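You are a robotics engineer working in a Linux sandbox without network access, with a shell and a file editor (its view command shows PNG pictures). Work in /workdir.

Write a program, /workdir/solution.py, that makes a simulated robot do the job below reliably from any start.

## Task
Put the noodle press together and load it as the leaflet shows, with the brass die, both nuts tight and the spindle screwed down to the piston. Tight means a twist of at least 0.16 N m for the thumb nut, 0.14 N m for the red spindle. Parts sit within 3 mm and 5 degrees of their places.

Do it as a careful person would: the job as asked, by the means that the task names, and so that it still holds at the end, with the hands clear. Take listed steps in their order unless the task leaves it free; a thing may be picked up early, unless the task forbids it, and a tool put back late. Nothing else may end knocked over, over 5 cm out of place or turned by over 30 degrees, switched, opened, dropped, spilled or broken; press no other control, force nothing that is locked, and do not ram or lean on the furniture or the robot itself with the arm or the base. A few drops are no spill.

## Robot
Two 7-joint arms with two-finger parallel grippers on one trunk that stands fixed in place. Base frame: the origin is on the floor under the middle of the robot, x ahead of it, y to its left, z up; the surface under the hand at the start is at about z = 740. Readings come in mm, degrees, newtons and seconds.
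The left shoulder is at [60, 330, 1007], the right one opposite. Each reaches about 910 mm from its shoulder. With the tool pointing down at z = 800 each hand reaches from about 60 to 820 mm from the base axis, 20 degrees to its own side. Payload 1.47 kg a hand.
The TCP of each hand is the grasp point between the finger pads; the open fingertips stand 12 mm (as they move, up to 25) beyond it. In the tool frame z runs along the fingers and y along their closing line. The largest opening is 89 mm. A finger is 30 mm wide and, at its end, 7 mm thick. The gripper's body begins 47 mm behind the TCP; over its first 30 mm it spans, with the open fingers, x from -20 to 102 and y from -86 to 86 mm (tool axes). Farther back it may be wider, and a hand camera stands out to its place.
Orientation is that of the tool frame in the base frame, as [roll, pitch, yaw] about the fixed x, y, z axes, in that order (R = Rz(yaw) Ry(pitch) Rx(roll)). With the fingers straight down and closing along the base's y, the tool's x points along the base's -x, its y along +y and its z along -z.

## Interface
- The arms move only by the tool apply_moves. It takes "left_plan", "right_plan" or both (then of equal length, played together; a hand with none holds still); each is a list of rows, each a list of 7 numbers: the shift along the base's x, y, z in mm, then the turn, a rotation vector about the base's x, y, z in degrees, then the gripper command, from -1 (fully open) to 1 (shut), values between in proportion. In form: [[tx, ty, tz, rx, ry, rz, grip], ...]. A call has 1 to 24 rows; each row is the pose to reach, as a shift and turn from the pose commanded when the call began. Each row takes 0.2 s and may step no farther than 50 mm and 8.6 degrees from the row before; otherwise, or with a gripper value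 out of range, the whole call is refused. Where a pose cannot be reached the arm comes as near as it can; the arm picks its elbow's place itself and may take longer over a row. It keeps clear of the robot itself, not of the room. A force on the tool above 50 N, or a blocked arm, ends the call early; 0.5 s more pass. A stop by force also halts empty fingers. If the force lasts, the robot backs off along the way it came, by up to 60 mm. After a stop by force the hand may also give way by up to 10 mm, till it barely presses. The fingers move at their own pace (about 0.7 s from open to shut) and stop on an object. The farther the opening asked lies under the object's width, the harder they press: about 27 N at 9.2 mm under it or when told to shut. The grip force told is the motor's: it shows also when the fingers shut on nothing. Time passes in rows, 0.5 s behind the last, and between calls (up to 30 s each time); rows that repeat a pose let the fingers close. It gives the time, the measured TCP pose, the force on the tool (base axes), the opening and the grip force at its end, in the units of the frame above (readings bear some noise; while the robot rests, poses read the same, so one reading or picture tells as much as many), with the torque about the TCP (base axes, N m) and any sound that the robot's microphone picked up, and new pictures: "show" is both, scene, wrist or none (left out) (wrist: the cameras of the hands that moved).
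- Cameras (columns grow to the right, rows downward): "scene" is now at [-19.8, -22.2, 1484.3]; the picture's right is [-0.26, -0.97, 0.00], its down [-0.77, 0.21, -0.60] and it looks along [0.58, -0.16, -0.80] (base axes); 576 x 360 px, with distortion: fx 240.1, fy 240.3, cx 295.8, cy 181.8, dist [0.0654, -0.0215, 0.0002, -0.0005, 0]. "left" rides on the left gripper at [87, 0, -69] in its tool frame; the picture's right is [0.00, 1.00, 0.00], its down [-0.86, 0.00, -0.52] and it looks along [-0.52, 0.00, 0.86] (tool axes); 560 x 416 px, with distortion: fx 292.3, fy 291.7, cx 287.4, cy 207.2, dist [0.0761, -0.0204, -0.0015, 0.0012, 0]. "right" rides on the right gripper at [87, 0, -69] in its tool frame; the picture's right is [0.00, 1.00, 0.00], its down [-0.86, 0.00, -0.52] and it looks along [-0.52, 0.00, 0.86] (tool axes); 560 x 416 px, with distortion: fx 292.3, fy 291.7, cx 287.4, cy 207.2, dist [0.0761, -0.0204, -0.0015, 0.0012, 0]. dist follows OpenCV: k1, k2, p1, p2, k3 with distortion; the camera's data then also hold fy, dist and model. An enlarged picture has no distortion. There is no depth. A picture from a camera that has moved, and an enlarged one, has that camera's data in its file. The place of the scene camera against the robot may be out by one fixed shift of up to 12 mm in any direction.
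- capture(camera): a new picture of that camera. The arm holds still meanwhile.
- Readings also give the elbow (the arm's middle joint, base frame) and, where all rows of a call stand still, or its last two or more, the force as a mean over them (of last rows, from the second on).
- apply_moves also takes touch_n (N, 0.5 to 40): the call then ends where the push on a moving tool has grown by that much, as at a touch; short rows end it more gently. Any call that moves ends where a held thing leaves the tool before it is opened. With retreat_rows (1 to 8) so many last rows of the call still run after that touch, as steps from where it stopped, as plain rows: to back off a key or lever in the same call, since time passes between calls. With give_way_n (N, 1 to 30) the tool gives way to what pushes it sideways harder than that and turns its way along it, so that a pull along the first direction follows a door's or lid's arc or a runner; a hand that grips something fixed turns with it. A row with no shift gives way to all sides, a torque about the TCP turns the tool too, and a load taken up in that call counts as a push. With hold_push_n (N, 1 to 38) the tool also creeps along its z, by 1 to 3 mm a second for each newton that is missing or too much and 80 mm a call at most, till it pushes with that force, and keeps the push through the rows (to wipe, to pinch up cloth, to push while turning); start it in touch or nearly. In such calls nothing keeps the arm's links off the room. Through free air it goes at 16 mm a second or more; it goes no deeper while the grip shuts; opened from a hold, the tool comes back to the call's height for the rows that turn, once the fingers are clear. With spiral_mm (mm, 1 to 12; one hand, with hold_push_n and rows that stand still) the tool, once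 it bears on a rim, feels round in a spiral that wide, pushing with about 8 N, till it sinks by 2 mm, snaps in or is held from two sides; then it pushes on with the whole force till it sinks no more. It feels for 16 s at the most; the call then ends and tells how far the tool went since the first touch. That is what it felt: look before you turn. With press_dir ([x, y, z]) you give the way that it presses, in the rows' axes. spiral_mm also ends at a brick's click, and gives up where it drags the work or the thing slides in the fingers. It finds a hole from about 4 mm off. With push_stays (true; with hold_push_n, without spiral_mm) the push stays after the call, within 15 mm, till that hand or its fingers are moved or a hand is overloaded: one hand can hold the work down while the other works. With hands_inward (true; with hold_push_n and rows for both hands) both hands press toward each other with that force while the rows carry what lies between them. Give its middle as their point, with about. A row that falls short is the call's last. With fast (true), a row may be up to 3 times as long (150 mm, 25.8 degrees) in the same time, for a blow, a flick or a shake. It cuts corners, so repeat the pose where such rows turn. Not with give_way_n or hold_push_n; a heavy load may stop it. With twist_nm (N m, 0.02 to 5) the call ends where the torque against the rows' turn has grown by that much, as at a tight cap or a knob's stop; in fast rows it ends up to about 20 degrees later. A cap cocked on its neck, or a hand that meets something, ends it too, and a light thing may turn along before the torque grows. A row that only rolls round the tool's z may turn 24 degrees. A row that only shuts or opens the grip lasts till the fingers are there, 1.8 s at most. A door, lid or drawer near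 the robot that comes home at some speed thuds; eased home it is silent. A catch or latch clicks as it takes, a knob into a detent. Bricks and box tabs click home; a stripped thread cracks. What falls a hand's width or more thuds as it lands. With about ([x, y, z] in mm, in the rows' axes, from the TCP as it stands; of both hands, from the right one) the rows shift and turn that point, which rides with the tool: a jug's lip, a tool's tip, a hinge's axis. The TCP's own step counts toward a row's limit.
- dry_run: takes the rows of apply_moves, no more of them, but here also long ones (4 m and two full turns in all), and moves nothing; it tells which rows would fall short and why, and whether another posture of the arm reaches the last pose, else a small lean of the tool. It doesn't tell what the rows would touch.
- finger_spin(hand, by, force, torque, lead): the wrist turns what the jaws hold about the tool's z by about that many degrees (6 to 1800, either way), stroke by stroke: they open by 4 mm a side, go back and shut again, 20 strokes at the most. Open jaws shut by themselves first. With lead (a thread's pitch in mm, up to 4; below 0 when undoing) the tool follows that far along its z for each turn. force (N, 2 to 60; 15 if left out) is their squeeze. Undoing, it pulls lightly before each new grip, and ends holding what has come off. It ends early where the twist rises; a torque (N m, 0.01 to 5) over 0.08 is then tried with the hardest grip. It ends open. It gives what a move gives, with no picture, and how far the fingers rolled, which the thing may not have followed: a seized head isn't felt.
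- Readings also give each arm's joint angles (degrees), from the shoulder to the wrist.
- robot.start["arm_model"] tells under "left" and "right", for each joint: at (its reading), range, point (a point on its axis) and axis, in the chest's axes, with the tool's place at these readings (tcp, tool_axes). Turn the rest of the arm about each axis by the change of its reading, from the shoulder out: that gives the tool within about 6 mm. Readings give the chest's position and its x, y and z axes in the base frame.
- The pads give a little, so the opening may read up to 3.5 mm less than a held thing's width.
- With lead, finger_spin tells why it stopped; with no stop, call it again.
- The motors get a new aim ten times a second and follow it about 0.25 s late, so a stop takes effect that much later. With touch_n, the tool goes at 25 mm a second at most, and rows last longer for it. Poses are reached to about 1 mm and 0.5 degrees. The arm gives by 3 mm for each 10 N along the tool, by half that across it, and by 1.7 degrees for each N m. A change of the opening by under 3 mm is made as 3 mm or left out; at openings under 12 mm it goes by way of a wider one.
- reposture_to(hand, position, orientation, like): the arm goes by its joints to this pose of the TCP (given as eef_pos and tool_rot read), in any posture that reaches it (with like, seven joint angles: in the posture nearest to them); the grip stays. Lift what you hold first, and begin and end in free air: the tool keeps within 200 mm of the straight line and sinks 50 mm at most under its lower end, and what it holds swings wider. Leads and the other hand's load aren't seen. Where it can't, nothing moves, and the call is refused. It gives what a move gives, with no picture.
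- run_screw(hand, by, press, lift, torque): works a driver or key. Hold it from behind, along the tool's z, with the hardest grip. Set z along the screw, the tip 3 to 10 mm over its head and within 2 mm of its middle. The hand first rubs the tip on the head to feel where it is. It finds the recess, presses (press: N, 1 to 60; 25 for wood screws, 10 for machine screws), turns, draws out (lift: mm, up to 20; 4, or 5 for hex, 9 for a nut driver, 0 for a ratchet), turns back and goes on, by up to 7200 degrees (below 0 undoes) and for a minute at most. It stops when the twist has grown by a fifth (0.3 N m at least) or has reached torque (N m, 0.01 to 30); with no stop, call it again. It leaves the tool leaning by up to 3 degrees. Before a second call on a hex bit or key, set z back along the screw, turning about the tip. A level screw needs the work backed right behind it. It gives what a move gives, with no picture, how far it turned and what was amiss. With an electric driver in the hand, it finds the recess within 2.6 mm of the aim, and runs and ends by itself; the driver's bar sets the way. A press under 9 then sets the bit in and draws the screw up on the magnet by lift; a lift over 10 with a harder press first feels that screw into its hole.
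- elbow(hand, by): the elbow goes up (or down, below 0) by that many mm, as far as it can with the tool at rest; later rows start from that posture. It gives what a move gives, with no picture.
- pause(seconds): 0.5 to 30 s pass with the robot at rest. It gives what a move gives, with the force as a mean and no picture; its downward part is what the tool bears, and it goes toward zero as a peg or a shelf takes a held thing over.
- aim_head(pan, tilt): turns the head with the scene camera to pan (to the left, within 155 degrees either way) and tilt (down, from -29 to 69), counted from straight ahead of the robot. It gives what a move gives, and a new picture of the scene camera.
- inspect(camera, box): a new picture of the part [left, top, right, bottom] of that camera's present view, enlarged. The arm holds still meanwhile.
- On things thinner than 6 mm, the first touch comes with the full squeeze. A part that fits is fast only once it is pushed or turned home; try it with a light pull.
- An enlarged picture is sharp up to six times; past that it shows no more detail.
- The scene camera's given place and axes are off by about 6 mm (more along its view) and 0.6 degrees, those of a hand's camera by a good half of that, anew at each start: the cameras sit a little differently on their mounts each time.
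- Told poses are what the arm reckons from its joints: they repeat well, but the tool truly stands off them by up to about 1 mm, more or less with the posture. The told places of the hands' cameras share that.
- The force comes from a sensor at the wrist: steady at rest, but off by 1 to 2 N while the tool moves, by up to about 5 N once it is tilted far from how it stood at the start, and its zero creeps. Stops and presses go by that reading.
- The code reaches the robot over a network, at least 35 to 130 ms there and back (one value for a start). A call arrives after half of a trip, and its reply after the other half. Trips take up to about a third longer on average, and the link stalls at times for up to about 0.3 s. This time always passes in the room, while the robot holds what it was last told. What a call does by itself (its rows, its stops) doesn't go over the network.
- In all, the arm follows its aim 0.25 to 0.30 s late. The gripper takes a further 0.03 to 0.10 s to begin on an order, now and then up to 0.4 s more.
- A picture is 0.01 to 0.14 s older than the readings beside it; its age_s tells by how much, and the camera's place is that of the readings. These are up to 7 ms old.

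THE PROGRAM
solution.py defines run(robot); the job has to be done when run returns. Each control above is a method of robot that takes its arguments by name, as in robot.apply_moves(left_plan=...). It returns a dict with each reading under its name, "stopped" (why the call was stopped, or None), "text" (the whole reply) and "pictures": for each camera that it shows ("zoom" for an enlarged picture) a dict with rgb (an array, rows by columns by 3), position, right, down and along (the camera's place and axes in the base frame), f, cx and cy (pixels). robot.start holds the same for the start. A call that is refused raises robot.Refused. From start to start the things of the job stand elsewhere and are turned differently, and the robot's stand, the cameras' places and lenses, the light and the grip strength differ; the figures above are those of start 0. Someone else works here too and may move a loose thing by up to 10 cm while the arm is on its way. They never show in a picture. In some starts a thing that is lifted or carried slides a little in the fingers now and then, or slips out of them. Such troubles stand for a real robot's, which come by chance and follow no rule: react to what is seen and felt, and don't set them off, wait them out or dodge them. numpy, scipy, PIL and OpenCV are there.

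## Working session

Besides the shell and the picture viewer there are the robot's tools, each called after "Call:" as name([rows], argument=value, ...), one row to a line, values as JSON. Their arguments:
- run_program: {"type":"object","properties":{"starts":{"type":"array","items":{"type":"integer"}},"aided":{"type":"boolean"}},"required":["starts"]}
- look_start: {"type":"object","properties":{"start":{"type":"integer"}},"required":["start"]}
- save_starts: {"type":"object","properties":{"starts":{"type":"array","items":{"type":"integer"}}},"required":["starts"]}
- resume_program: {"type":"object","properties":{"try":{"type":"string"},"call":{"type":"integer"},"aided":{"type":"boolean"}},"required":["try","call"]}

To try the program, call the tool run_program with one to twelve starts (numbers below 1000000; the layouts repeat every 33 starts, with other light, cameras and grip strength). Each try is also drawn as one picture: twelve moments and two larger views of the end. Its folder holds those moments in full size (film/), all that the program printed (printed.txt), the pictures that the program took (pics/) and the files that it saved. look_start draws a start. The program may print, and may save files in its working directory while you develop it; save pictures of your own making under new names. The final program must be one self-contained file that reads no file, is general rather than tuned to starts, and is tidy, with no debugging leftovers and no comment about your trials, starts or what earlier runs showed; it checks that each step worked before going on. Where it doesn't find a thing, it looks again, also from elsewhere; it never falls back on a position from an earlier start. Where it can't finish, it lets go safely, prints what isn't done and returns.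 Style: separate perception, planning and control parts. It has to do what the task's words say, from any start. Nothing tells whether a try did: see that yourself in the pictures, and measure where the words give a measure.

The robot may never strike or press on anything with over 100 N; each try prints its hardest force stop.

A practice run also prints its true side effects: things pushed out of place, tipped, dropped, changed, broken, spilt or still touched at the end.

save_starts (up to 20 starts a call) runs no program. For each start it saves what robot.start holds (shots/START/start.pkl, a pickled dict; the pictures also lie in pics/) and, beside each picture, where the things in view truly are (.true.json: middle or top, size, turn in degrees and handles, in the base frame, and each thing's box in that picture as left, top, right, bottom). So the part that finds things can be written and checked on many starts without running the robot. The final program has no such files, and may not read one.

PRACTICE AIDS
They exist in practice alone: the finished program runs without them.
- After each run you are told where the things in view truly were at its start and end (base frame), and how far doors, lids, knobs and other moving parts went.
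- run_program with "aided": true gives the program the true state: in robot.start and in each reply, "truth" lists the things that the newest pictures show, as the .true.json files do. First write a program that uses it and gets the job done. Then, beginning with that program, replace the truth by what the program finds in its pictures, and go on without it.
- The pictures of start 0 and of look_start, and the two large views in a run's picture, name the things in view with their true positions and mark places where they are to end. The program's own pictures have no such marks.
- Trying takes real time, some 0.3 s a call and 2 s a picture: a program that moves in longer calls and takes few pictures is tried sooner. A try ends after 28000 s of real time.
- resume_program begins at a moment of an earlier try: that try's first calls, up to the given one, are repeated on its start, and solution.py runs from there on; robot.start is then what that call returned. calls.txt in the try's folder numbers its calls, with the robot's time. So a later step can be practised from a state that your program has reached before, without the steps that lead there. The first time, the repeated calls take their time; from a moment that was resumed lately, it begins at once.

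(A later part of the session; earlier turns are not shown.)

```bash
cd /workdir && cat src/3_planning.py
```

```text
# ======================================================================================
# Planning
# ======================================================================================

SIDES = ("left", "right")
SHOULDERS = {"left": np.array([60.0, 330.0, 1007.0]), "right": np.array([60.0, -330.0, 1007.0])}
UPPER_ARM, UPPER_CRANK = math.hypot(52.5, 293.0), math.atan2(52.5, 293.0)
FOREARM, FOREARM_CRANK = math.hypot(77.5, 342.5), math.atan2(77.5, 342.5)
WRIST_BACK, WRIST_ASIDE = 247.0, 76.0
HOVER = 75.0


def other_side(side):
    return SIDES[1 - SIDES.index(side)]


class Postures:
    """The elbow-up postures of an arm for an array of tool poses."""

    def __init__(self, side, tools):
        self.side, axis = side, tools[..., :3, 2]
        flange = tools[..., :3, 3] - WRIST_BACK * axis - SHOULDERS[side]
        aside = unit(axis * dot(flange, axis)[..., None] - flange)
        for _ in range(5):
            wrist = flange + WRIST_ASIDE * aside
            self.reach = np.linalg.norm(wrist, axis=-1)
            span, along = np.clip(self.reach, 100, UPPER_ARM + FOREARM - 0.1)[..., None], unit(wrist)
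            hinge = unit(np.cross(Z, along))
            ahead = (span ** 2 + UPPER_ARM ** 2 - FOREARM ** 2) / (2 * span)
            elbow = ahead * along + np.sqrt(UPPER_ARM ** 2 - ahead ** 2) * np.cross(along, hinge)
            link = unit(wrist - elbow)
            forearm = math.cos(FOREARM_CRANK) * link + math.sin(FOREARM_CRANK) * np.cross(hinge, link)
            wrist_hinge = unit(np.cross(forearm, axis))
            aside = np.cross(wrist_hinge, axis)
        upper = np.arctan2(dot(elbow, np.cross(hinge, Z)), elbow[..., 2]) - UPPER_CRANK
        bend = np.arccos(np.clip(dot(unit(elbow), link), -1, 1)) + UPPER_CRANK + FOREARM_CRANK
        self.joints = np.degrees(np.stack([
            np.arctan2(along[..., 1], along[..., 0]), upper, 0 * upper, bend,
            np.arctan2(dot(np.cross(hinge, wrist_hinge), forearm), dot(hinge, wrist_hinge)),
            np.arccos(np.clip(dot(forearm, axis), -1, 1)),
            np.arctan2(-dot(tools[..., :3, 0], wrist_hinge), -dot(tools[..., :3, 0], aside))], -1))
        self.elbow, self.wrist, self.forearm = elbow + SHOULDERS[side], wrist + SHOULDERS[side], forearm

    @property
    def readings(self):
        """The joint angles as the robot counts them: the left arm mirrors the right."""
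        return self.joints * ((-1, 1, -1, 1, -1, 1, -1) if self.side == "left" else 1)

    def strain(self, slack=0.0):
        """A cost for coming near the arm's limits, infinite beyond them; slack widens them a little."""
        swivel, _, _, _, twist, bend, roll = np.moveaxis(self.joints, -1, 0)
        inward = swivel if self.side == "right" else -swivel
        loads = [(self.reach, 590, 638, 5), (-self.reach, -290, -200, 20), (np.abs(roll), 85, 135, 12), (inward, 50, 85, 5),
                 (np.abs(twist), 30, 115, 15), (-bend, -35, -14, 6), (bend, 120, 150, 10)]
        return sum(np.where(value > limit + slack * spare, np.inf, 2 * (np.maximum(value - easy, 0) / (limit - easy)) ** 2)
                   for value, easy, limit, spare in loads)

    def balls(self):
        """Centres and radii of balls that cover the arm from the elbow to the wrist."""
        centres = [self.elbow] + [self.wrist - self.forearm * back for back in range(0, 301, 50)]
        return np.stack(centres, -2), np.array([75.0, 70, 70, 60, 55, 55, 55, 60])


@functools.lru_cache(None)
def gripper_balls(opening):
    """Centres and radii of balls that cover the gripper, in the tool frame; the first ten are its fingertips."""
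    half, tip, linkage = opening / 2, fingertip(opening), 32 + 36 * opening / FULL_OPENING
    balls = [(x, side * (half + 3), tip - back, 3.2) for back in (3, 9, 16, 24, 32) for side in (-1, 1) for x in (-12.5, -6, 0, 6, 12.5)]
    for side in (-1, 1):
        balls += [(x, side * (half + 6.5), tip - back, 6.5) for x in (-4, 4) for back in (14, 22, 30)]
        balls += [(x, side * (half + 10), tip - back, 14) for x in (-4, 4) for back in (46, 60)]
        balls += [(0, side * linkage * share, -62, 22) for share in (0.3, 0.65, 1.0)]
        balls += [(0, side * 24, z, 30) for z in (-72, -95)] + [(0, side * 14, z, 40) for z in (-115, -145)]
    balls += [(-40, 0, -88, 20), (-40, 0, -108, 20), (87, 0, -69, 21)]
    balls += [(80 - 47 * share, 0, -80 - 40 * share, 11) for share in np.linspace(0, 1, 6)]
    balls += [(0, 0, z, 52) for z in (-190, -220, -250)]
    return np.array(balls)[:, :3], np.array(balls)[:, 3]


def gripper_at(tools, opening):
    centres, radii = gripper_balls(round(opening))
    return carry(tools, centres), radii


def arm_balls(side, tools, opening, load=None):
    """The balls of a hand, its arm and what it holds."""
    sets = [gripper_at(tools, opening), Postures(side, tools).balls()]
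    if load is not None:
        sets.append((carry(tools, load.skin[::2]), np.zeros(len(load.skin[::2]))))
    return np.concatenate([centres for centres, _ in sets], -2), np.concatenate([radii for _, radii in sets])


def gap_between(balls, others):
    """The least gap between two sets of balls; the first may be an array of sets."""
    spans = cdist(balls[0].reshape(-1, 3), others[0].reshape(-1, 3)) - np.resize(others[1], others[0].size // 3)
    return (spans.min(1).reshape(balls[0].shape[:-1]) - balls[1]).min(-1)


class Scene:
    """What is known of the room: the table with its walls, and the things on it."""

    ROOMY = 30.0

    def __init__(self, table, things):
        self.table, self.things = table, things

    def of(self, shape):
        return [thing for thing in self.things if thing.shape is shape]

    def gaps(self, centres, radii, skip=()):
        """The least gap between sets of balls and the table top, the walls and each thing, along the last axis."""
        radii = np.broadcast_to(radii, centres.shape[:-1])
        gaps = [(centres[..., 2] - radii).min(-1) - TABLE_Z, (self.table.distance(centres) - radii).min(-1) - 10.0]
        for thing in self.things:
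            if thing not in skip:
                size = thing.shape.radius + self.ROOMY + (100.0 if thing.shape is LEAFLET else 0.0)
                offsets = centres - thing.centre
                near = np.einsum("...i,...i", offsets, offsets) < (size + radii) ** 2
                if near.any():
                    gap = np.full(near.shape, self.ROOMY)
                    gap[near] = thing.distance(centres[near]) - radii[near]
                    gaps.append(gap.min(-1))
        return np.minimum(np.stack(gaps, -1), self.ROOMY)

    def hand_gap(self, side, tools, opening, load=None, other_arm=None):
        """The least gap to anything for each pose of a hand, its arm and what it holds."""
        balls = arm_balls(side, tools, opening, load)
        gap = self.gaps(*balls).min(-1)
        return gap if other_arm is None else np.minimum(gap, gap_between(balls, other_arm))

    def on_table(self, points, border=0.0):
        local = carry(inverse(self.table.frame), points)
        return bool((local[..., 0] > border - TABLE_DEPTH / 2).all() and (self.table.distance(points) > border).all())


def crowding(gaps):
    """A cost for narrow gaps, summed over the last axis."""
    return np.where(gaps < 1.0, np.inf, 2.0 * np.exp(-np.maximum(gaps, 0) / 4.0)).sum(-1)


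# --- grips -----------------------------------------------------------------------------------

# Where the pads can bear on a shape: a frame whose y is the closing line, the stretch of its z that they can
# touch, the width there, and a cost.
Pinch = collections.namedtuple("Pinch", "frame low high width cost")
PINCHES = {
    DISH: [Pinch(pose((0, 42.2, 32), rotation(X * -8)), -7, 6, 6.5, 0), Pinch(pose(), 0, 6, 54, 2)],
    CRADLE: [Pinch(pose((0, 28.8, 0)), 1, 15, 18.5, 0.3), Pinch(pose(), 1, 15, 76, 0)],
    DIE: [Pinch(pose(), 8, 19, 57, 0)],
    BARREL: [Pinch(pose(), 1, 69, 48, 0), Pinch(pose((22.5, 0, 35), rotation(X * 90)), -7, 7, 70, 3)],
    DOUGH: [Pinch(pose(), 41, 51, 39.4, 0), Pinch(pose(), 2, 14, 39.4, 3)],
    PISTON: [Pinch(pose(), 18, 33, 18, 0), Pinch(pose(), 2, 15, 41.6, 1), Pinch(pose((0, 0, 17), rotation(X * 90)), -8, 8, 34, 3)],
    BAR: [Pinch(pose((x, 0, 0)), 0, 14, 28, abs(x) / 20) for x in (0, -32, 32)] + [Pinch(pose((32, 0, 7), rotation(X * 90)), -14, 14, 14, 3)],
    NUT: [Pinch(pose(), 7.5, 16, 29.6, 0), Pinch(pose(), 0, 6.5, 18, 2), Pinch(pose((0, 0, 8.5), rotation(X * 90)), -9, 9, 17, 3)],
    SPINDLE: [Pinch(pose(), 49, 62, 42, 0), Pinch(pose(), 4, 42, 14, 0)],
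}
PITCHES = sorted({*range(-180, 180, 15), -37, -22, -10, -5, 5, 10, 22, 37})
Grip = collections.namedtuple("Grip", "frame width cost family")


def roomy_opening(width):
    return min(width + 14.0, FULL_OPENING)


@functools.lru_cache(None)
def grips_of(shape):
    """All ways to hold a shape, as tool poses in its frame; the members of a family differ only by a small shift."""
    grips = []
    for number, pinch in enumerate(PINCHES[shape]):
        heights = np.arange(pinch.low + 0.25, pinch.high, 0.5)
        line = carry(pinch.frame, heights[:, None] * Z)
        for pitch, flip in itertools.product(PITCHES, (0, 180)):
            attitude = pinch.frame @ pose(Z * heights.mean(), rotation(Y * pitch) @ rotation(X * 180) @ rotation(Z * flip))
            for aside, depth in itertools.product((0, -8, 8), np.arange(-18, 22.1, 2.0)):
                tool = attitude @ pose((aside, 0, depth - fingertip(pinch.width)))
                on_pad = carry(inverse(tool), line) - Z * fingertip(pinch.width)
                borne = 0.5 * ((np.abs(on_pad[:, 0]) < 13) & (on_pad[:, 2] < -1) & (on_pad[:, 2] > -34)).sum()
                if borne >= 4 and (aside == 0 or abs(wrap(2 * pitch)) > 20):
                    cost = pinch.cost + 16 / min(borne, 22) + 0.03 * abs(aside) + 0.01 * abs(depth - 8)
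                    grips.append(Grip(tool, pinch.width, cost, (number, pitch, flip)))
    free = []
    for grip in grips:
        centres, radii = gripper_at(np.array([grip.frame, backed(grip.frame, 15), backed(grip.frame, 35)]), roomy_opening(grip.width))
        closed, _ = gripper_at(grip.frame, grip.width)
        free.append((shape.distance(centres) - radii).min() > 1.0 and (shape.distance(closed) - radii).min() > -1.5)
    return [grip for grip, ok in zip(grips, free) if ok]


def symmetries(shape):
    return np.array([turn(Z * yaw) for yaw in range(0, 360, shape.period or 15)])


def rolled_like(frame, like):
    """A frame turned about its own z so that it differs least from another."""
    across = frame[:3, :3].T @ like[:3, :3]
    return frame @ turn(Z * math.degrees(math.atan2(across[1, 0] - across[0, 1], across[0, 0] + across[1, 1])))


def nearest_twin(shape, frame, like):
    """Of the frames in which a shape looks the same, the one that is turned least against another."""
    if not shape.period:
        return rolled_like(frame, like)
    yaw = bearing(frame[:3, :3].T @ rolled_like(frame, like)[:3, 0])
    return frame @ turn(Z * shape.period * round(yaw / shape.period))


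class Holds:
    """The ways for each hand to hold a shape at a frame, coming along the tool's axis and rising straight up.

    The same holds serve to take a thing and, the other way round, to put it. upright weighs the tool's tilt;
    a threaded thing is best held so that the hand can go on to turn it clockwise.
    """

    def __init__(self, scene, shape, frame, rise, skip=(), grips=None, upright=1.0, threaded=False):
        self.threaded = threaded
        self.scene, self.shape, self.rise, self.skip, self.grips = scene, shape, rise, skip, grips or grips_of(shape)
        self.frames = frame @ symmetries(shape)
        tools = self.frames[None] @ np.array([grip.frame for grip in self.grips])[:, None]
        tips = np.array([gripper_balls(round(grip.width))[0][:10] for grip in self.grips])
        tilts = np.degrees(np.arccos(np.clip(-tools[..., 2, 2], -1, 1)))
        live = tilts < 80
        index = np.nonzero(live)[0]
        base = np.full(live.shape, np.inf)
        base[live] = crowding(scene.gaps(tips[index] @ np.swapaxes(tools[live][:, :3, :3], 1, 2) + tools[live][:, None, :3, 3], 3.2, skip))
        live = np.isfinite(base)
        self.tools, self.floor, self.costs, self._exact = tools, base, {}, {}
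        for side in SIDES:
            there = Postures(side, tools[live])
            strain = np.max([there.strain(), Postures(side, shifted(tools[live], Z * rise)).strain(),
                             Postures(side, backed(tools[live], HOVER)).strain(0.5)], axis=0)
            self.costs[side] = np.full(live.shape, np.inf)
            self.costs[side][live] = (strain + upright * (tilts[live] / 25) ** 2 + (there.reach / 900) ** 2
                                      + ((there.joints[:, 6] + 90 * threaded) / 200) ** 2)

    def bounds(self, side):
        """For each grip and frame, a cost that the hold can't go under."""
        return self.costs[side] + self.floor

    def exact(self, side, number):
        """The costs of the holds with one grip, for each of the frames in which the shape looks the same."""
        if (side, number) not in self._exact:
            costs = self._exact[side, number] = self.costs[side][number].copy()
            live = np.isfinite(costs)
            if live.any():
                tools, width = self.tools[number, live], self.grips[number].width
                coming = np.stack([backed(tools, way) for way in np.linspace(0, HOVER, 5)], 1)
                rising = np.stack([shifted(tools, Z * way) for way in np.linspace(0, self.rise, 2 + int(self.rise / 20))], 1)
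                arm = Postures(side, np.concatenate([coming[:, ::4], rising[:, -1:]], 1))
                costs[live] += crowding(self.scene.gaps(*arm.balls(), self.skip).min(1) / 2) + np.maximum(
                    crowding(self.scene.gaps(*gripper_at(coming, roomy_opening(width)), self.skip).min(1)),
                    crowding(self.scene.gaps(*gripper_at(rising, width), self.skip).min(1)))
        return self._exact[side, number]

    def best(self, side, number):
        costs = self.exact(side, number)
        if self.threaded:
            costs = costs + np.mean([np.minimum(np.roll(costs, 1 + count), 20) for count in range(len(costs) // 6)], axis=0) / 2
        return costs.min(), self.frames[costs.argmin()]


Carry = collections.namedtuple("Carry", "cost side grip frames")


def best_carries(ends, sides=SIDES, count=1):
    """The cheapest ways to hold a shape with one grip at each of the given Holds, at most one per hand and family."""
    grips, queue = ends[0].grips, []
    for side in sides:
        bounds = sum(holds.bounds(side).min(1) for holds in ends) + [grip.cost for grip in grips]
        queue += [(bounds[number], side, number) for number in np.flatnonzero(np.isfinite(bounds))]
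    found, tries = {}, collections.Counter()
    for bound, side, number in sorted(queue):
        if sum(way.cost <= bound for way in found.values()) >= count:
            break
        key = side, grips[number].family
        tries[key] += 1
        if tries[key] <= 6:
            costs, frames = zip(*[holds.best(side, number) for holds in ends])
            cost = grips[number].cost + sum(costs)
            if cost < (found[key].cost if key in found else np.inf):
                found[key] = Carry(cost, side, grips[number], frames)
    return sorted(found.values(), key=lambda way: way.cost)[:count]


def free_spots(scene, shape, tilt, skip, count, near=None):
    """Frames in which a shape can be laid on the table, with room around it, and near a point or within both hands' reach."""
    places = np.array(list(itertools.product(range(320, 800, 30), range(-520, 600, 30))), float)
    yaws = shape.yaws(tilt, 45)
    frames = np.array([shape.resting(tilt, yaw, place) for place in places for yaw in yaws])
    skin = carry(frames, shape.skin[::3])
    room = scene.gaps(skin, 35.0, skip)[:, 1:].min(1) + 35.0
    room[carry(inverse(scene.table.frame), skin)[..., 0].min(1) < 50 - TABLE_DEPTH / 2] = 0
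    reach = np.max([np.linalg.norm(skin.mean(1) - point, axis=1) for point in (SHOULDERS.values() if near is None else [near])], axis=0)
    merits, spots = np.where(room > 18, room - reach / 8, -np.inf), []
    while len(spots) < count and np.isfinite(merits.max()):
        best = merits.argmax()
        spots.append(frames[best])
        apart = np.linalg.norm(skin - skin[best], axis=-1).max(1)
        merits[apart < 110] = -np.inf
    return spots


Relay = collections.namedtuple("Relay", "cost take")


def plan_relay(scene, picks, puts):
    """How a thing is first taken to a spot on the table, from where a hand can put it, or at least take it better."""
    shape, relays = picks.shape, []
    for tilt in {shape.tilts[0], min(shape.tilts, key=lambda tilt: abs(tilt - lean(picks.frames[0])))}:
        for spot in free_spots(scene, shape, tilt, picks.skip, 5):
            there = Holds(scene, shape, spot, picks.rise, picks.skip)
            for take in best_carries([picks, there]):
                onward = min((way.cost for way in best_carries([there, puts])), default=60.0)
                relays.append(Relay(take.cost + onward, take))
    return min(relays, key=lambda relay: relay.cost, default=None)


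Strokes = collections.namedtuple("Strokes", "cost side grip frame angle")


def plan_strokes(holds):
    """The hand, grip, first frame and angle of the strokes that turn a thing clockwise on its thread."""
    angles = np.arange(0, 181, 360 // len(holds.frames))

    def stroke_costs(costs):
        worst = np.maximum.accumulate(np.stack([np.roll(costs, count, -1) for count in range(len(angles))], -1), -1)
        return worst[..., 1:] + 400 / angles[1:]
    queue = [(bound + grip.cost, side, number) for side in SIDES
             for number, (grip, bound) in enumerate(zip(holds.grips, stroke_costs(holds.bounds(side)).min((1, 2)))) if grip.family[0] == 0]
    best = Strokes(np.inf, *[None] * 4)
    for bound, side, number in sorted(queue)[:80]:
        if bound < best.cost:
            costs = stroke_costs(holds.exact(side, number)) + holds.grips[number].cost
            first, count = np.unravel_index(costs.argmin(), costs.shape)
            if costs.min() < best.cost:
                best = Strokes(costs.min(), side, holds.grips[number], holds.frames[first], angles[count + 1])
    if best.side is None:
        raise Trouble(f"no hand can turn the {holds.shape.name}")
    return best


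def free_turn(scene, side, tool, centre, opening):
    """How far a hand can turn clockwise about an upright axis."""
    tools = np.array([turned_about(tool, centre, Z * -angle) for angle in range(10, 181, 10)])
    free = np.isfinite(Postures(side, tools).strain()) & (scene.hand_gap(side, tools, opening) > 2.0)
    return 10.0 * np.cumprod(free).sum()


Handover = collections.namedtuple("Handover", "cost take put second meeting")


def plan_handover(scene, picks, puts):
    """How one hand takes a thing and passes it to the other, which can put it; second is that one's pose on the thing."""
    pairs = [(take, put) for side in SIDES for take in best_carries([picks], [side], 14)
             for put in best_carries([puts], [other_side(side)], 6)]
    best = None
    for take, put in sorted(pairs, key=lambda pair: pair[0].cost + pair[1].cost):
        if best and take.cost + put.cost + 1.0 > best.cost:
            break
        first, seconds = take.grip.frame, symmetries(picks.shape) @ put.grip.frame
        leaving = gripper_at(np.array([backed(first, way) for way in (0, 15, 35)]), roomy_opening(take.grip.width))
        coming = gripper_at(np.stack([backed(seconds, way) for way in (0, 15, 35, HOVER)], 1), roomy_opening(put.grip.width))
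        gaps = np.minimum(gap_between(coming, gripper_at(first, take.grip.width)).min(1),
                          gap_between(gripper_at(seconds, put.grip.width), leaving))
        for number in np.argsort(-gaps)[:4]:
            if gaps[number] > 2.5:
                cost, meeting = plan_meeting(scene, picks.skip, take.side, first, seconds[number])
                cost += take.cost + put.cost + 2 * crowding(gaps[number:number + 1])
                if cost < (best.cost if best else np.inf):
                    best = Handover(cost, take, put, seconds[number], meeting)
    return best


@functools.lru_cache(None)
def meeting_poses(side):
    """Poses in front of the robot in which a hand may take something from the other."""
    inward = -1 if side == "left" else 1
    return np.array([tool_of(side, (x, y, z, inward * roll, pitch, spin))
                     for x, y, z in itertools.product((360, 440, 520), range(-210, 211, 70), (900, 980, 1060))
                     for roll, pitch, spin in itertools.product((0, 25, 50, 75), (-25, 0, 25), range(-120, 121, 30))])


def plan_meeting(scene, skip, giver, first, second):
    """The cost and the thing's frame where two hands with these poses on it can meet."""
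    frames = meeting_poses(other_side(giver)) @ inverse(second)
    holders = ((giver, first), (other_side(giver), second))
    costs = (frames[:, 2, 3] - 900) / 100
    for side, grip in holders:
        live = np.isfinite(costs)
        costs[live] += np.maximum(*[Postures(side, backed(frames[live] @ grip, way)).strain() for way in (0, HOVER)])
    for number in np.argsort(costs)[:min(150, np.isfinite(costs).sum())]:
        tools = [np.array([backed(frames[number] @ grip, way) for way in (0, HOVER)]) for _, grip in holders]
        arms = [arm_balls(side, each, 60) for (side, _), each in zip(holders, tools)]
        if (min(scene.gaps(*arm, skip).min() for arm in arms) >= scene.ROOMY
                and gap_between(*[Postures(side, each).balls() for (side, _), each in zip(holders, tools)]).min() > 40):
            return costs[number], frames[number]
    return np.inf, None


def plan_fetch(scene, picks, puts):
    """The best way to get a thing into a hand that can put it: a Carry, a Relay, a Handover, or None."""
    plans = [(way.cost, way) for way in best_carries([picks, puts])]
    for planner, good_enough, extra in ((plan_relay, 18, 2), (plan_handover, 32, 10)):
        if all(cost > good_enough for cost, _ in plans):
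            plans += [(plan.cost + extra, plan) for plan in [planner(scene, picks, puts)] if plan]
    trace("plans", picks.shape.name, [(type(p).__name__, round(c, 1), getattr(p, "take", p).side, getattr(p, "take", p).grip.family) for c, p in plans])
    return min(plans, key=lambda pair: pair[0], default=(None, None))[1]


def viewpoints(scene, side, target, distances):
    """Free tool poses from which a hand's camera looks at a point, and their costs."""
    tools, costs = [], []
    for distance, slant, azimuth, roll in itertools.product(distances, (15, 32, 50), range(0, 360, 30), range(0, 360, 30)):
        axes = rotation(Z * azimuth) @ rotation(Y * (180 - slant)) @ rotation(Z * roll)
        tools.append(pose(target - distance * axes[:, 2], axes) @ inverse(CAMERA_AT))
        costs.append(2 * math.log(distance / distances[0]) + (angle_between(tools[-1][:3, 2], -Z) / 35) ** 2)
    tools = np.array(tools)
    costs = costs + Postures(side, tools).strain()
    live = np.flatnonzero(costs < 6)
    live = live[(scene.hand_gap(side, shifted(tools[live], Z * -25), FULL_OPENING) >= scene.ROOMY) & (tools[live, 2, 3] > TABLE_Z + 130)]
    return tools[live], costs[live]


def varied(tools, costs, count):
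    """Some cheap poses that are turned far against each other."""
    chosen = [costs.argmin()]
    while len(chosen) < count:
        apart = 3 - np.einsum("aij,bij->ab", tools[:, :3, :3], tools[chosen, :3, :3])
        chosen.append((4 * np.sqrt(np.maximum(apart.min(1), 0)) - costs).argmax())
    return tools[chosen]


# --- routes ----------------------------------------------------------------------------------

def stance_of(side, tool):
    """A tool pose as place, tilt and spin, counted from the arm's own direction; mixing stances never overwinds the wrist."""
    local = rotation(Z * -bearing(tool[:3, 3] - SHOULDERS[side])) @ tool[:3, :3]
    tilt = swing(-Z, local[:, 2])
    return np.concatenate([tool[:3, 3], tilt[:2], [bearing(rotation(-tilt) @ local[:, 0])]])


def tool_of(side, stance):
    place, tilt, spin = np.array(stance[:3], float), np.append(stance[3:5], 0), stance[5]
    return pose(place, rotation(Z * bearing(place - SHOULDERS[side])) @ rotation(tilt) @ rotation(Z * spin) @ rotation(X * 180))


def poses_along(side, route, step, turn_step, eased=False):
    """Tool poses along a route of stances, without its start; eased ones lie closer together at each corner."""
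    tools = []
    for start, end in zip(route, route[1:]):
        axes = np.array([tool_of(side, stance)[:3, :3] for stance in np.linspace(start, end, 7)])
        turning = 6 * np.linalg.norm(rotation_vector(axes[1:] @ np.swapaxes(axes[:-1], 1, 2)), axis=1).max()
        count = math.ceil(max(length(end[:3] - start[:3]) / step, turning / turn_step) - 0.01)
        speeds = np.ones(count + 2 * eased * (count > 0))
        if eased:
            speeds = np.minimum(np.minimum(speeds.cumsum(), speeds.cumsum()[::-1]) / 2.5, 1.0)
        tools += [tool_of(side, start + (end - start) * share) for share in speeds.cumsum() / max(speeds.sum(), 1e-9)]
    return np.array(tools or [tool_of(side, route[-1])])


def plan_route(scene, side, start, end, opening, load=None, other_arm=None):
    """Stances through which a hand goes from one tool pose to another in free air, as low and direct as it can."""
    first, last = stance_of(side, start), stance_of(side, end)
    at_ends = scene.hand_gap(side, np.array([start, end]), opening, load, other_arm)
    lowest = TABLE_Z + (115.0 if load is None else 82.0 + max(load.skin[:, 2].max(), 25.0))
    routes = [[first, last]] if length(first[:3] - last[:3]) < 60 or min(first[2], last[2]) > lowest else []
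    middle = (first + last) / 2
    inward = np.append(unit((SHOULDERS[side] - middle[:3]) * (1, 1, 0)), (0, 0, 0))
    for height in np.arange(max(lowest, min(first[2], last[2])), 1200, 30):
        a, b, via = (np.concatenate([stance[:2], [max(stance[2], height)], stance[3:]]) for stance in (first, last, middle))
        routes.append([first, a, b, last])
        for way in (110, 220):
            routes += [[first, a, via + way * inward, b, last], [first, a, a + way * inward, b + way * inward, b, last]]

    def effort(route):
        steps = np.diff(np.array(route)[:, :3], axis=0)
        return np.linalg.norm(steps, axis=1).sum() + np.abs(steps[:, 2]).sum() / 2
    routes.sort(key=effort)
    for margin, route in itertools.product((22.0, 9.0), routes):
        tools = poses_along(side, route, 14, 6)
        ways = [np.linalg.norm(tools[:, :3, 3] - stance[:3], axis=1) for stance in (first, last)]
        if np.isfinite(Postures(side, tools[ways[0] > 40]).strain(1.0)).all():
            needed = np.minimum(margin, np.minimum(*[gap - 1.5 + 0.1 * way for gap, way in zip(at_ends, ways)]))
            if (scene.hand_gap(side, tools, opening, load, other_arm) > needed).all():
                return route
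    raise Trouble(f"there is no free way for the {side} hand")
```

```bash
cd /workdir && cat src/4_control.py
```

```text
# ======================================================================================
# Control
# ======================================================================================

ROWS_PER_CALL = 24
GIVE = np.array([0.15, 0.15, 0.3])  # mm that the tool gives for each newton, in its own axes
TWIST_GIVE = 1.7  # degrees for each N m


class Rig:
    """The robot with its latest readings."""

    def __init__(self, robot):
        self.robot, self.readings = robot, robot.start
        self.hands = {side: Hand(self, side) for side in SIDES}
        self.head, self.head_error = None, np.eye(4)

    def call(self, name, **arguments):
        try:
            reply = getattr(self.robot, name)(**arguments)
        except self.robot.Refused as refusal:
            raise Trouble(f"{name} was refused: {refusal}") from None
        if "left_eef_pos" in reply:
            self.readings = reply
        return reply

    def picture(self, camera, box, error):
        view = View.of(self.call("inspect", camera=camera, box=[int(round(edge)) for edge in box])["pictures"]["zoom"])
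        view.camera = view.camera @ error
        return view

    def size_of(self, camera):
        return np.array(np.shape(self.robot.start["pictures"][camera]["rgb"])[1::-1], float)

    def enlarged(self, camera, frame, error, points=None, margin=0.0):
        """A picture of a camera that stands at a frame, enlarged to some points and a margin in mm around them."""
        lens, size = self.robot.start["pictures"][camera], self.size_of(camera)
        if points is None:
            return self.picture(camera, (0, 0, *size), error)
        seen = carry(inverse(frame), points)
        depths = np.maximum(seen[:, 2:], 30.0)
        pixels = np.clip((lens["cx"], lens["cy"]) + lens["f"] * seen[:, :2] / depths, 0, size)
        span = np.ptp(pixels, axis=0) + 2 * (margin + 3) * lens["f"] / depths.min()
        half = size * np.clip((span / size).max(), 1 / 6, 1) / 2
        middle = np.clip((pixels.min(0) + pixels.max(0)) / 2, half, size - half)
        return self.picture(camera, np.append(middle - half, middle + half), error)

    def head_picture(self, points=None, margin=0.0):
        return self.enlarged("scene", self.head.camera @ self.head_error, self.head_error, points, margin)

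    def aim_head(self):
        self.head = View.of(self.call("aim_head", pan=0, tilt=52)["pictures"]["scene"])

    def head_close(self):
        """One sharp picture of the work area, joined from enlarged tiles."""
        (near, right), (far, left) = WORK_AREA
        corners = self.head.project([(near, left, TABLE_Z), (near, right, TABLE_Z), (far + 20, 0, TABLE_Z + 90), (near, 0, TABLE_Z)])
        columns, rows = self.size_of("scene")
        first, last, top, bottom = max(corners[0, 0], 0), min(corners[1, 0], columns), corners[2, 1], corners[3, 1]
        width = max((last - first + 12) / 3, (bottom - top + 6) / 2 * columns / rows)
        height = width * rows / columns
        return View.joined([self.picture("scene", (column, row, column + width, row + height), self.head_error)
                            for row in (top, bottom - height) for column in np.linspace(first, last - width, 3)])


class Hand:
    """One arm with its gripper and camera; load is what it holds, as a Thing in the tool frame."""

    def __init__(self, rig, side):
        self.rig, self.side = rig, side
        self.asked, self.load, self.free = FULL_OPENING, None, None
        self.camera_error = np.eye(4)

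    def _reading(self, name):
        return np.array(self.rig.readings[f"{self.side}_{name}"], float)

    @property
    def tool(self):
        return pose(self._reading("eef_pos"), Rotation.from_euler("xyz", self._reading("tool_rot"), degrees=True).as_matrix())

    @property
    def opening(self):
        return float(self._reading("grip_width"))

    @property
    def joints(self):
        return self._reading("joint angles")

    @property
    def fingers(self):
        return fingers_at(self.tool, self.opening)

    @property
    def balls(self):
        return arm_balls(self.side, self.tool, self.opening, self.load)

    @property
    def held(self):
        """The load where it is now."""
        return Thing(self.load.shape, self.tool @ self.load.frame)

    def picture(self, points=None, margin=0.0):
        return self.rig.enlarged(self.side, self.tool @ CAMERA_AT @ self.camera_error, self.camera_error, points, margin)

    # --- motions ---

    def play(self, rows, **guards):
        """Plays rows of shift, turn and opening; tells whether a guard has ended them."""
        plan = [[*map(float, row[:6]), float(np.clip(1 - 2 * row[6] / FULL_OPENING, -1, 1))] for row in rows]
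        stop = self.rig.call("apply_moves", **{f"{self.side}_plan": plan}, **guards)["stopped"]
        if stop and "left the tool" in stop and self.load is not None:
            raise Trouble(f"the {self.load.shape.name} slipped in the {self.side} hand")
        if stop and not ("asked" in stop or "left the tool" in stop or "spiral_mm" in guards):
            raise Trouble(f"the {self.side} arm stopped: {stop}")
        return bool(stop)

    def follow(self, tools, rest=0, **guards):
        """Goes through tool poses, one per row, and rests at the last."""
        origin, tools = self.tool, list(tools) + [tools[-1]] * rest
        for first in range(0, len(tools), ROWS_PER_CALL):
            part = tools[first:first + ROWS_PER_CALL]
            rows = [[*(tool[:3, 3] - origin[:3, 3]), *rotation_vector(tool[:3, :3] @ origin[:3, :3].T), self.asked] for tool in part]
            if self.play(rows, **guards):
                return True
            origin = part[-1]
        return False

    def straight(self, tool, step=20.0, rest=0, **guards):
        """Goes straight to a pose nearby."""
        start = self.tool
        shift, vector = tool[:3, 3] - start[:3, 3], rotation_vector(tool[:3, :3] @ start[:3, :3].T)
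        count = max(1, math.ceil(length(shift) / step), math.ceil(length(vector) / 4))
        return self.follow([pose(start[:3, 3] + shift * k / count, rotation(vector * k / count) @ start[:3, :3])
                            for k in range(1, count + 1)], rest, **guards)

    def travel(self, route):
        """Follows a planned route and makes sure that the tool has come to its end."""
        step = 42.0 if self.load is None else 32.0
        end = tool_of(self.side, route[-1])
        self.follow(poses_along(self.side, route, step, 7.5, eased=True), rest=1)
        if self.misses(end, 6.0, 3.0) or np.abs(self.joints - Postures(self.side, end).readings).max() > 18:
            self.reposture(end)
        if self.misses(end, 6.0, 3.0):
            raise Trouble(f"the {self.side} hand fell short of its aim")

    def misses(self, tool, shift, angle):
        miss = inverse(tool) @ self.tool
        return length(miss[:3, 3]) > shift or length(rotation_vector(miss[:3, :3])) > angle

    def reposture(self, tool):
        self.rig.call("reposture_to", hand=self.side, position=tool[:3, 3].tolist(),
                      orientation=Rotation.from_matrix(tool[:3, :3]).as_euler("xyz", degrees=True).tolist(),
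                      like=Postures(self.side, tool).readings.tolist())

    def set_opening(self, opening):
        self.asked = opening
        self.play([[0, 0, 0, 0, 0, 0, opening]] * 2)

    def pinch_softly(self, width):
        """Squeezes something soft just enough to carry it."""
        self.set_opening(width - 6.8)
        self.rest()
        if self._reading("gripper_force") < 2.6:
            self.set_opening(self.asked - 3.0)

    def rest(self):
        self.set_opening(self.asked)

    def is_holding(self):
        self.rest()
        return self.opening > 3.5 and self._reading("gripper_force") > 1.2

    def close_on(self, shape, tool, width):
        """Comes along the tool's axis to a pose and grips a thing of some width there."""
        self.straight(backed(tool, HOVER - 15))
        if self.straight(tool, 5, touch_n=5.0) and self.misses(tool, 3, 3):
            self.straight(backed(tool, HOVER))
            raise Trouble(f"the fingers met something on their way to the {shape.name}")
        self.straight(tool)
        self.tare()
        if shape is DOUGH:
            self.pinch_softly(width)
        else:
            self.set_opening(0.0)
        trace("closed", shape.name, self.opening, self._reading("gripper_force"), "push", self.push)
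        if abs(self.opening - width) > (11.0 if shape is DOUGH else 6.0):
            self.set_opening(roomy_opening(width))
            self.straight(backed(tool, HOVER))
            raise Trouble(f"the fingers didn't close on the {shape.name}")

    def let_go(self):
        """Opens the fingers, if they grip, and draws back along the tool's axis."""
        soft, self.load = self.load is not None and self.load.shape is DOUGH, None
        if self.asked < self.opening - 1 or soft:
            self.set_opening(roomy_opening(self.opening + 6 * soft))
        self.straight(backed(self.tool, HOVER), 15, rest=1)

    # --- feeling ---

    def tare(self):
        """Takes the present force and torque as those of a free tool."""
        self.rest()
        self.free = np.array([self._reading("ft_force"), self._reading("torque")]) @ self.tool[:3, :3]

    @property
    def push(self):
        return self._reading("ft_force") - self.tool[:3, :3] @ self.free[0]

    @property
    def twist(self):
        return self._reading("torque") - self.tool[:3, :3] @ self.free[1]

    def give_way(self, down_force, sideways=1.0):
        """Shifts and turns the tool so that it presses down with a force, and is relieved of what pushes it aside."""
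        axes = self.tool[:3, :3]
        shift = axes @ (GIVE * (axes.T @ (self.push * (sideways, sideways, 1) - down_force * Z)))
        self.play([[*shift, 0, 0, sideways * TWIST_GIVE * self.twist[2], self.asked]] * 2)

    def feel_down(self, seat_height, narrows=()):
        """Sinks until the load touches something; it goes slowly at the narrows, given as heights above the seat."""
        here, heights = self.tool, [self.tool[2, 3] - seat_height]
        while heights[-1] > -3.0:
            heights.append(heights[-1] - (1.5 if any(-3 < heights[-1] - narrow < 8 for narrow in (0, *narrows)) else 4.5))
        return self.follow([shifted(here, Z * (height - heights[0])) for height in heights[1:] or heights], touch_n=3.0)

    def ease_down(self, seat_height, hardest):
        """Presses the load on while giving way to the side; tells whether it has come loose or home."""
        heights = [self.tool[2, 3]]
        while len(heights) < 25:
            wanted = min(max(self.push[2], 0) + 6.0, hardest(heights[-1] - seat_height))
            self.give_way(wanted, 1.6)
            heights.append(self.tool[2, 3])
            trace("   ease", round(heights[-1] - seat_height, 1), self.push, self.twist)
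            if heights[-1] < seat_height + 0.6 or (heights[0] - heights[-1] > 2 and self.push[2] < 2):
                return True
            if len(heights) > 4 and heights[-4] - heights[-1] < 0.25 and self.push[2] > wanted - 2.5:
                break
        return False

    def spiral_in(self):
        """Feels round for the hole under the load."""
        start = self.tool[2, 3]
        self.play([[0, 0, 0, 0, 0, 0, self.asked]] * 2, hold_push_n=9.0, press_dir=[0, 0, -1], spiral_mm=3.5)
        trace("   spiral", self.tool[2, 3] - start)
        self.give_way(0.5)

    def lower(self, seat_height, narrows, snug=0.0):
        """Lowers the load until it bears on its seat or sticks; snug is the last stretch over which it needs a firm push."""
        for _ in range(8):
            self.feel_down(seat_height, narrows)
            left = self.tool[2, 3] - seat_height
            trace("lower left", round(left, 2))
            if left <= 0.8:
                return
            loose = self.ease_down(seat_height, lambda height: 36.0 if height < snug else 10.0)
            self.give_way(0.5)
            if not loose or self.tool[2, 3] < seat_height + 1.5:
                return

    def draw_out(self, height):
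        """Lifts the load straight out of where it sticks."""
        for _ in range(4):
            if self.tool[2, 3] < height - 3:
                self.give_way(0.0)
                self.straight(shifted(self.tool, Z * (height - self.tool[2, 3])), 5, touch_n=12.0)

    # --- screwing ---

    def twist_about(self, centre):
        """The torque with which the load resists a clockwise turn about an upright axis."""
        return self.twist[2] + np.cross(self.tool[:3, 3] - centre, self.push)[2] / 1000

    def turn_down(self, centre, angle, pitch, **guards):
        """Turns clockwise about an upright axis and follows a thread; gives the angle turned."""
        start = self.tool
        self.follow([shifted(turned_about(start, centre, Z * -part), Z * -pitch * part / 360)
                     for part in np.linspace(0, angle, 1 + math.ceil(angle / 8))[1:]], rest=0 if guards else 1, **guards)
        return (-rotation_vector(self.tool[:3, :3] @ start[:3, :3].T)[2] + 90) % 360 - 90

    def start_thread(self, centre, angle, thread):
        """Gives a load that sits on its thread a first turn under a light push, and tries with a light pull that it has caught."""
        for part in np.diff(np.linspace(0, angle, 1 + math.ceil(angle / 45))):
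            self.give_way(4.0)
            self.turn_down(centre, part, thread.pitch, twist_nm=thread.torque)
            trace("   first turn", round(part), self.tool[2, 3], self.push, self.twist_about(centre))
        self.give_way(0.0)
        for _ in range(5):
            self.straight(shifted(self.tool, Z * 1.7), rest=1)
            trace("   pull", self.tool[2, 3], self.push)
            if self.push[2] < -3.0:
                self.give_way(0.0)
                return
        raise Trouble(f"the {self.load.shape.name} doesn't catch its thread")

    def stroke(self, centre, angle, thread):
        """One stroke on a thread; gives the angle turned and, if it has come tight, the torque."""
        turned = 0.0
        while turned < angle - 4:
            turned += max(self.turn_down(centre, angle - turned, thread.pitch, twist_nm=0.6 * thread.torque), 1.0)
            self.rest()
            trace("   stroke", round(turned), "z", self.tool[2, 3], self.push, "twist", self.twist_about(centre))
            while turned < angle + 12 and (self.twist_about(centre) > 0.3 * thread.torque or turned < angle - 4):
                if self.twist_about(centre) >= thread.torque:
                    return turned, self.twist_about(centre)
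                self.turn_down(centre, 2.0, thread.pitch)
                turned += 2.0
                trace("   creep", round(turned), self.push, "twist", self.twist_about(centre))
                if self.twist_about(centre) < 0.25 * thread.torque:
                    break
        return turned, None

    def screw(self, thing, seat_height, angle, thread):
        """Screws a gripped thing down stroke by stroke, to about a height, until it is tight; gives the torque reached."""
        start, centre, sunk = self.tool, thing.centre, 0.0
        wide, travel = roomy_opening(self.opening), thing.frame[2, 3] - seat_height
        while sunk < travel + 4.0:
            before = self.tool
            self.give_way(1.5)
            start = shifted(start, (self.tool - before)[:3, 3] * (1, 1, 0))
            turned, torque = self.stroke(centre, angle, thread)
            sunk += thread.pitch * turned / 360
            thing.frame[2, 3] = seat_height + max(travel - sunk, 0)
            lever = np.eye(3) - rotation(Z * -turned)
            centre += lever.T @ self.push * GIVE[0] / (lever[0] @ lever[0] + 0.5)
            self.give_way(0.0)
            self.set_opening(wide)
            if torque:
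                return torque
            grip = shifted(start, Z * -min(sunk, travel))
            self.follow([turned_about(grip, centre, Z * -part) for part in np.linspace(turned, 0, 1 + math.ceil(turned / 8))[1:]], rest=1)
            self.tare()
            self.set_opening(0.0)
        raise Trouble(f"the {thing.shape.name} turns without coming tight")
```

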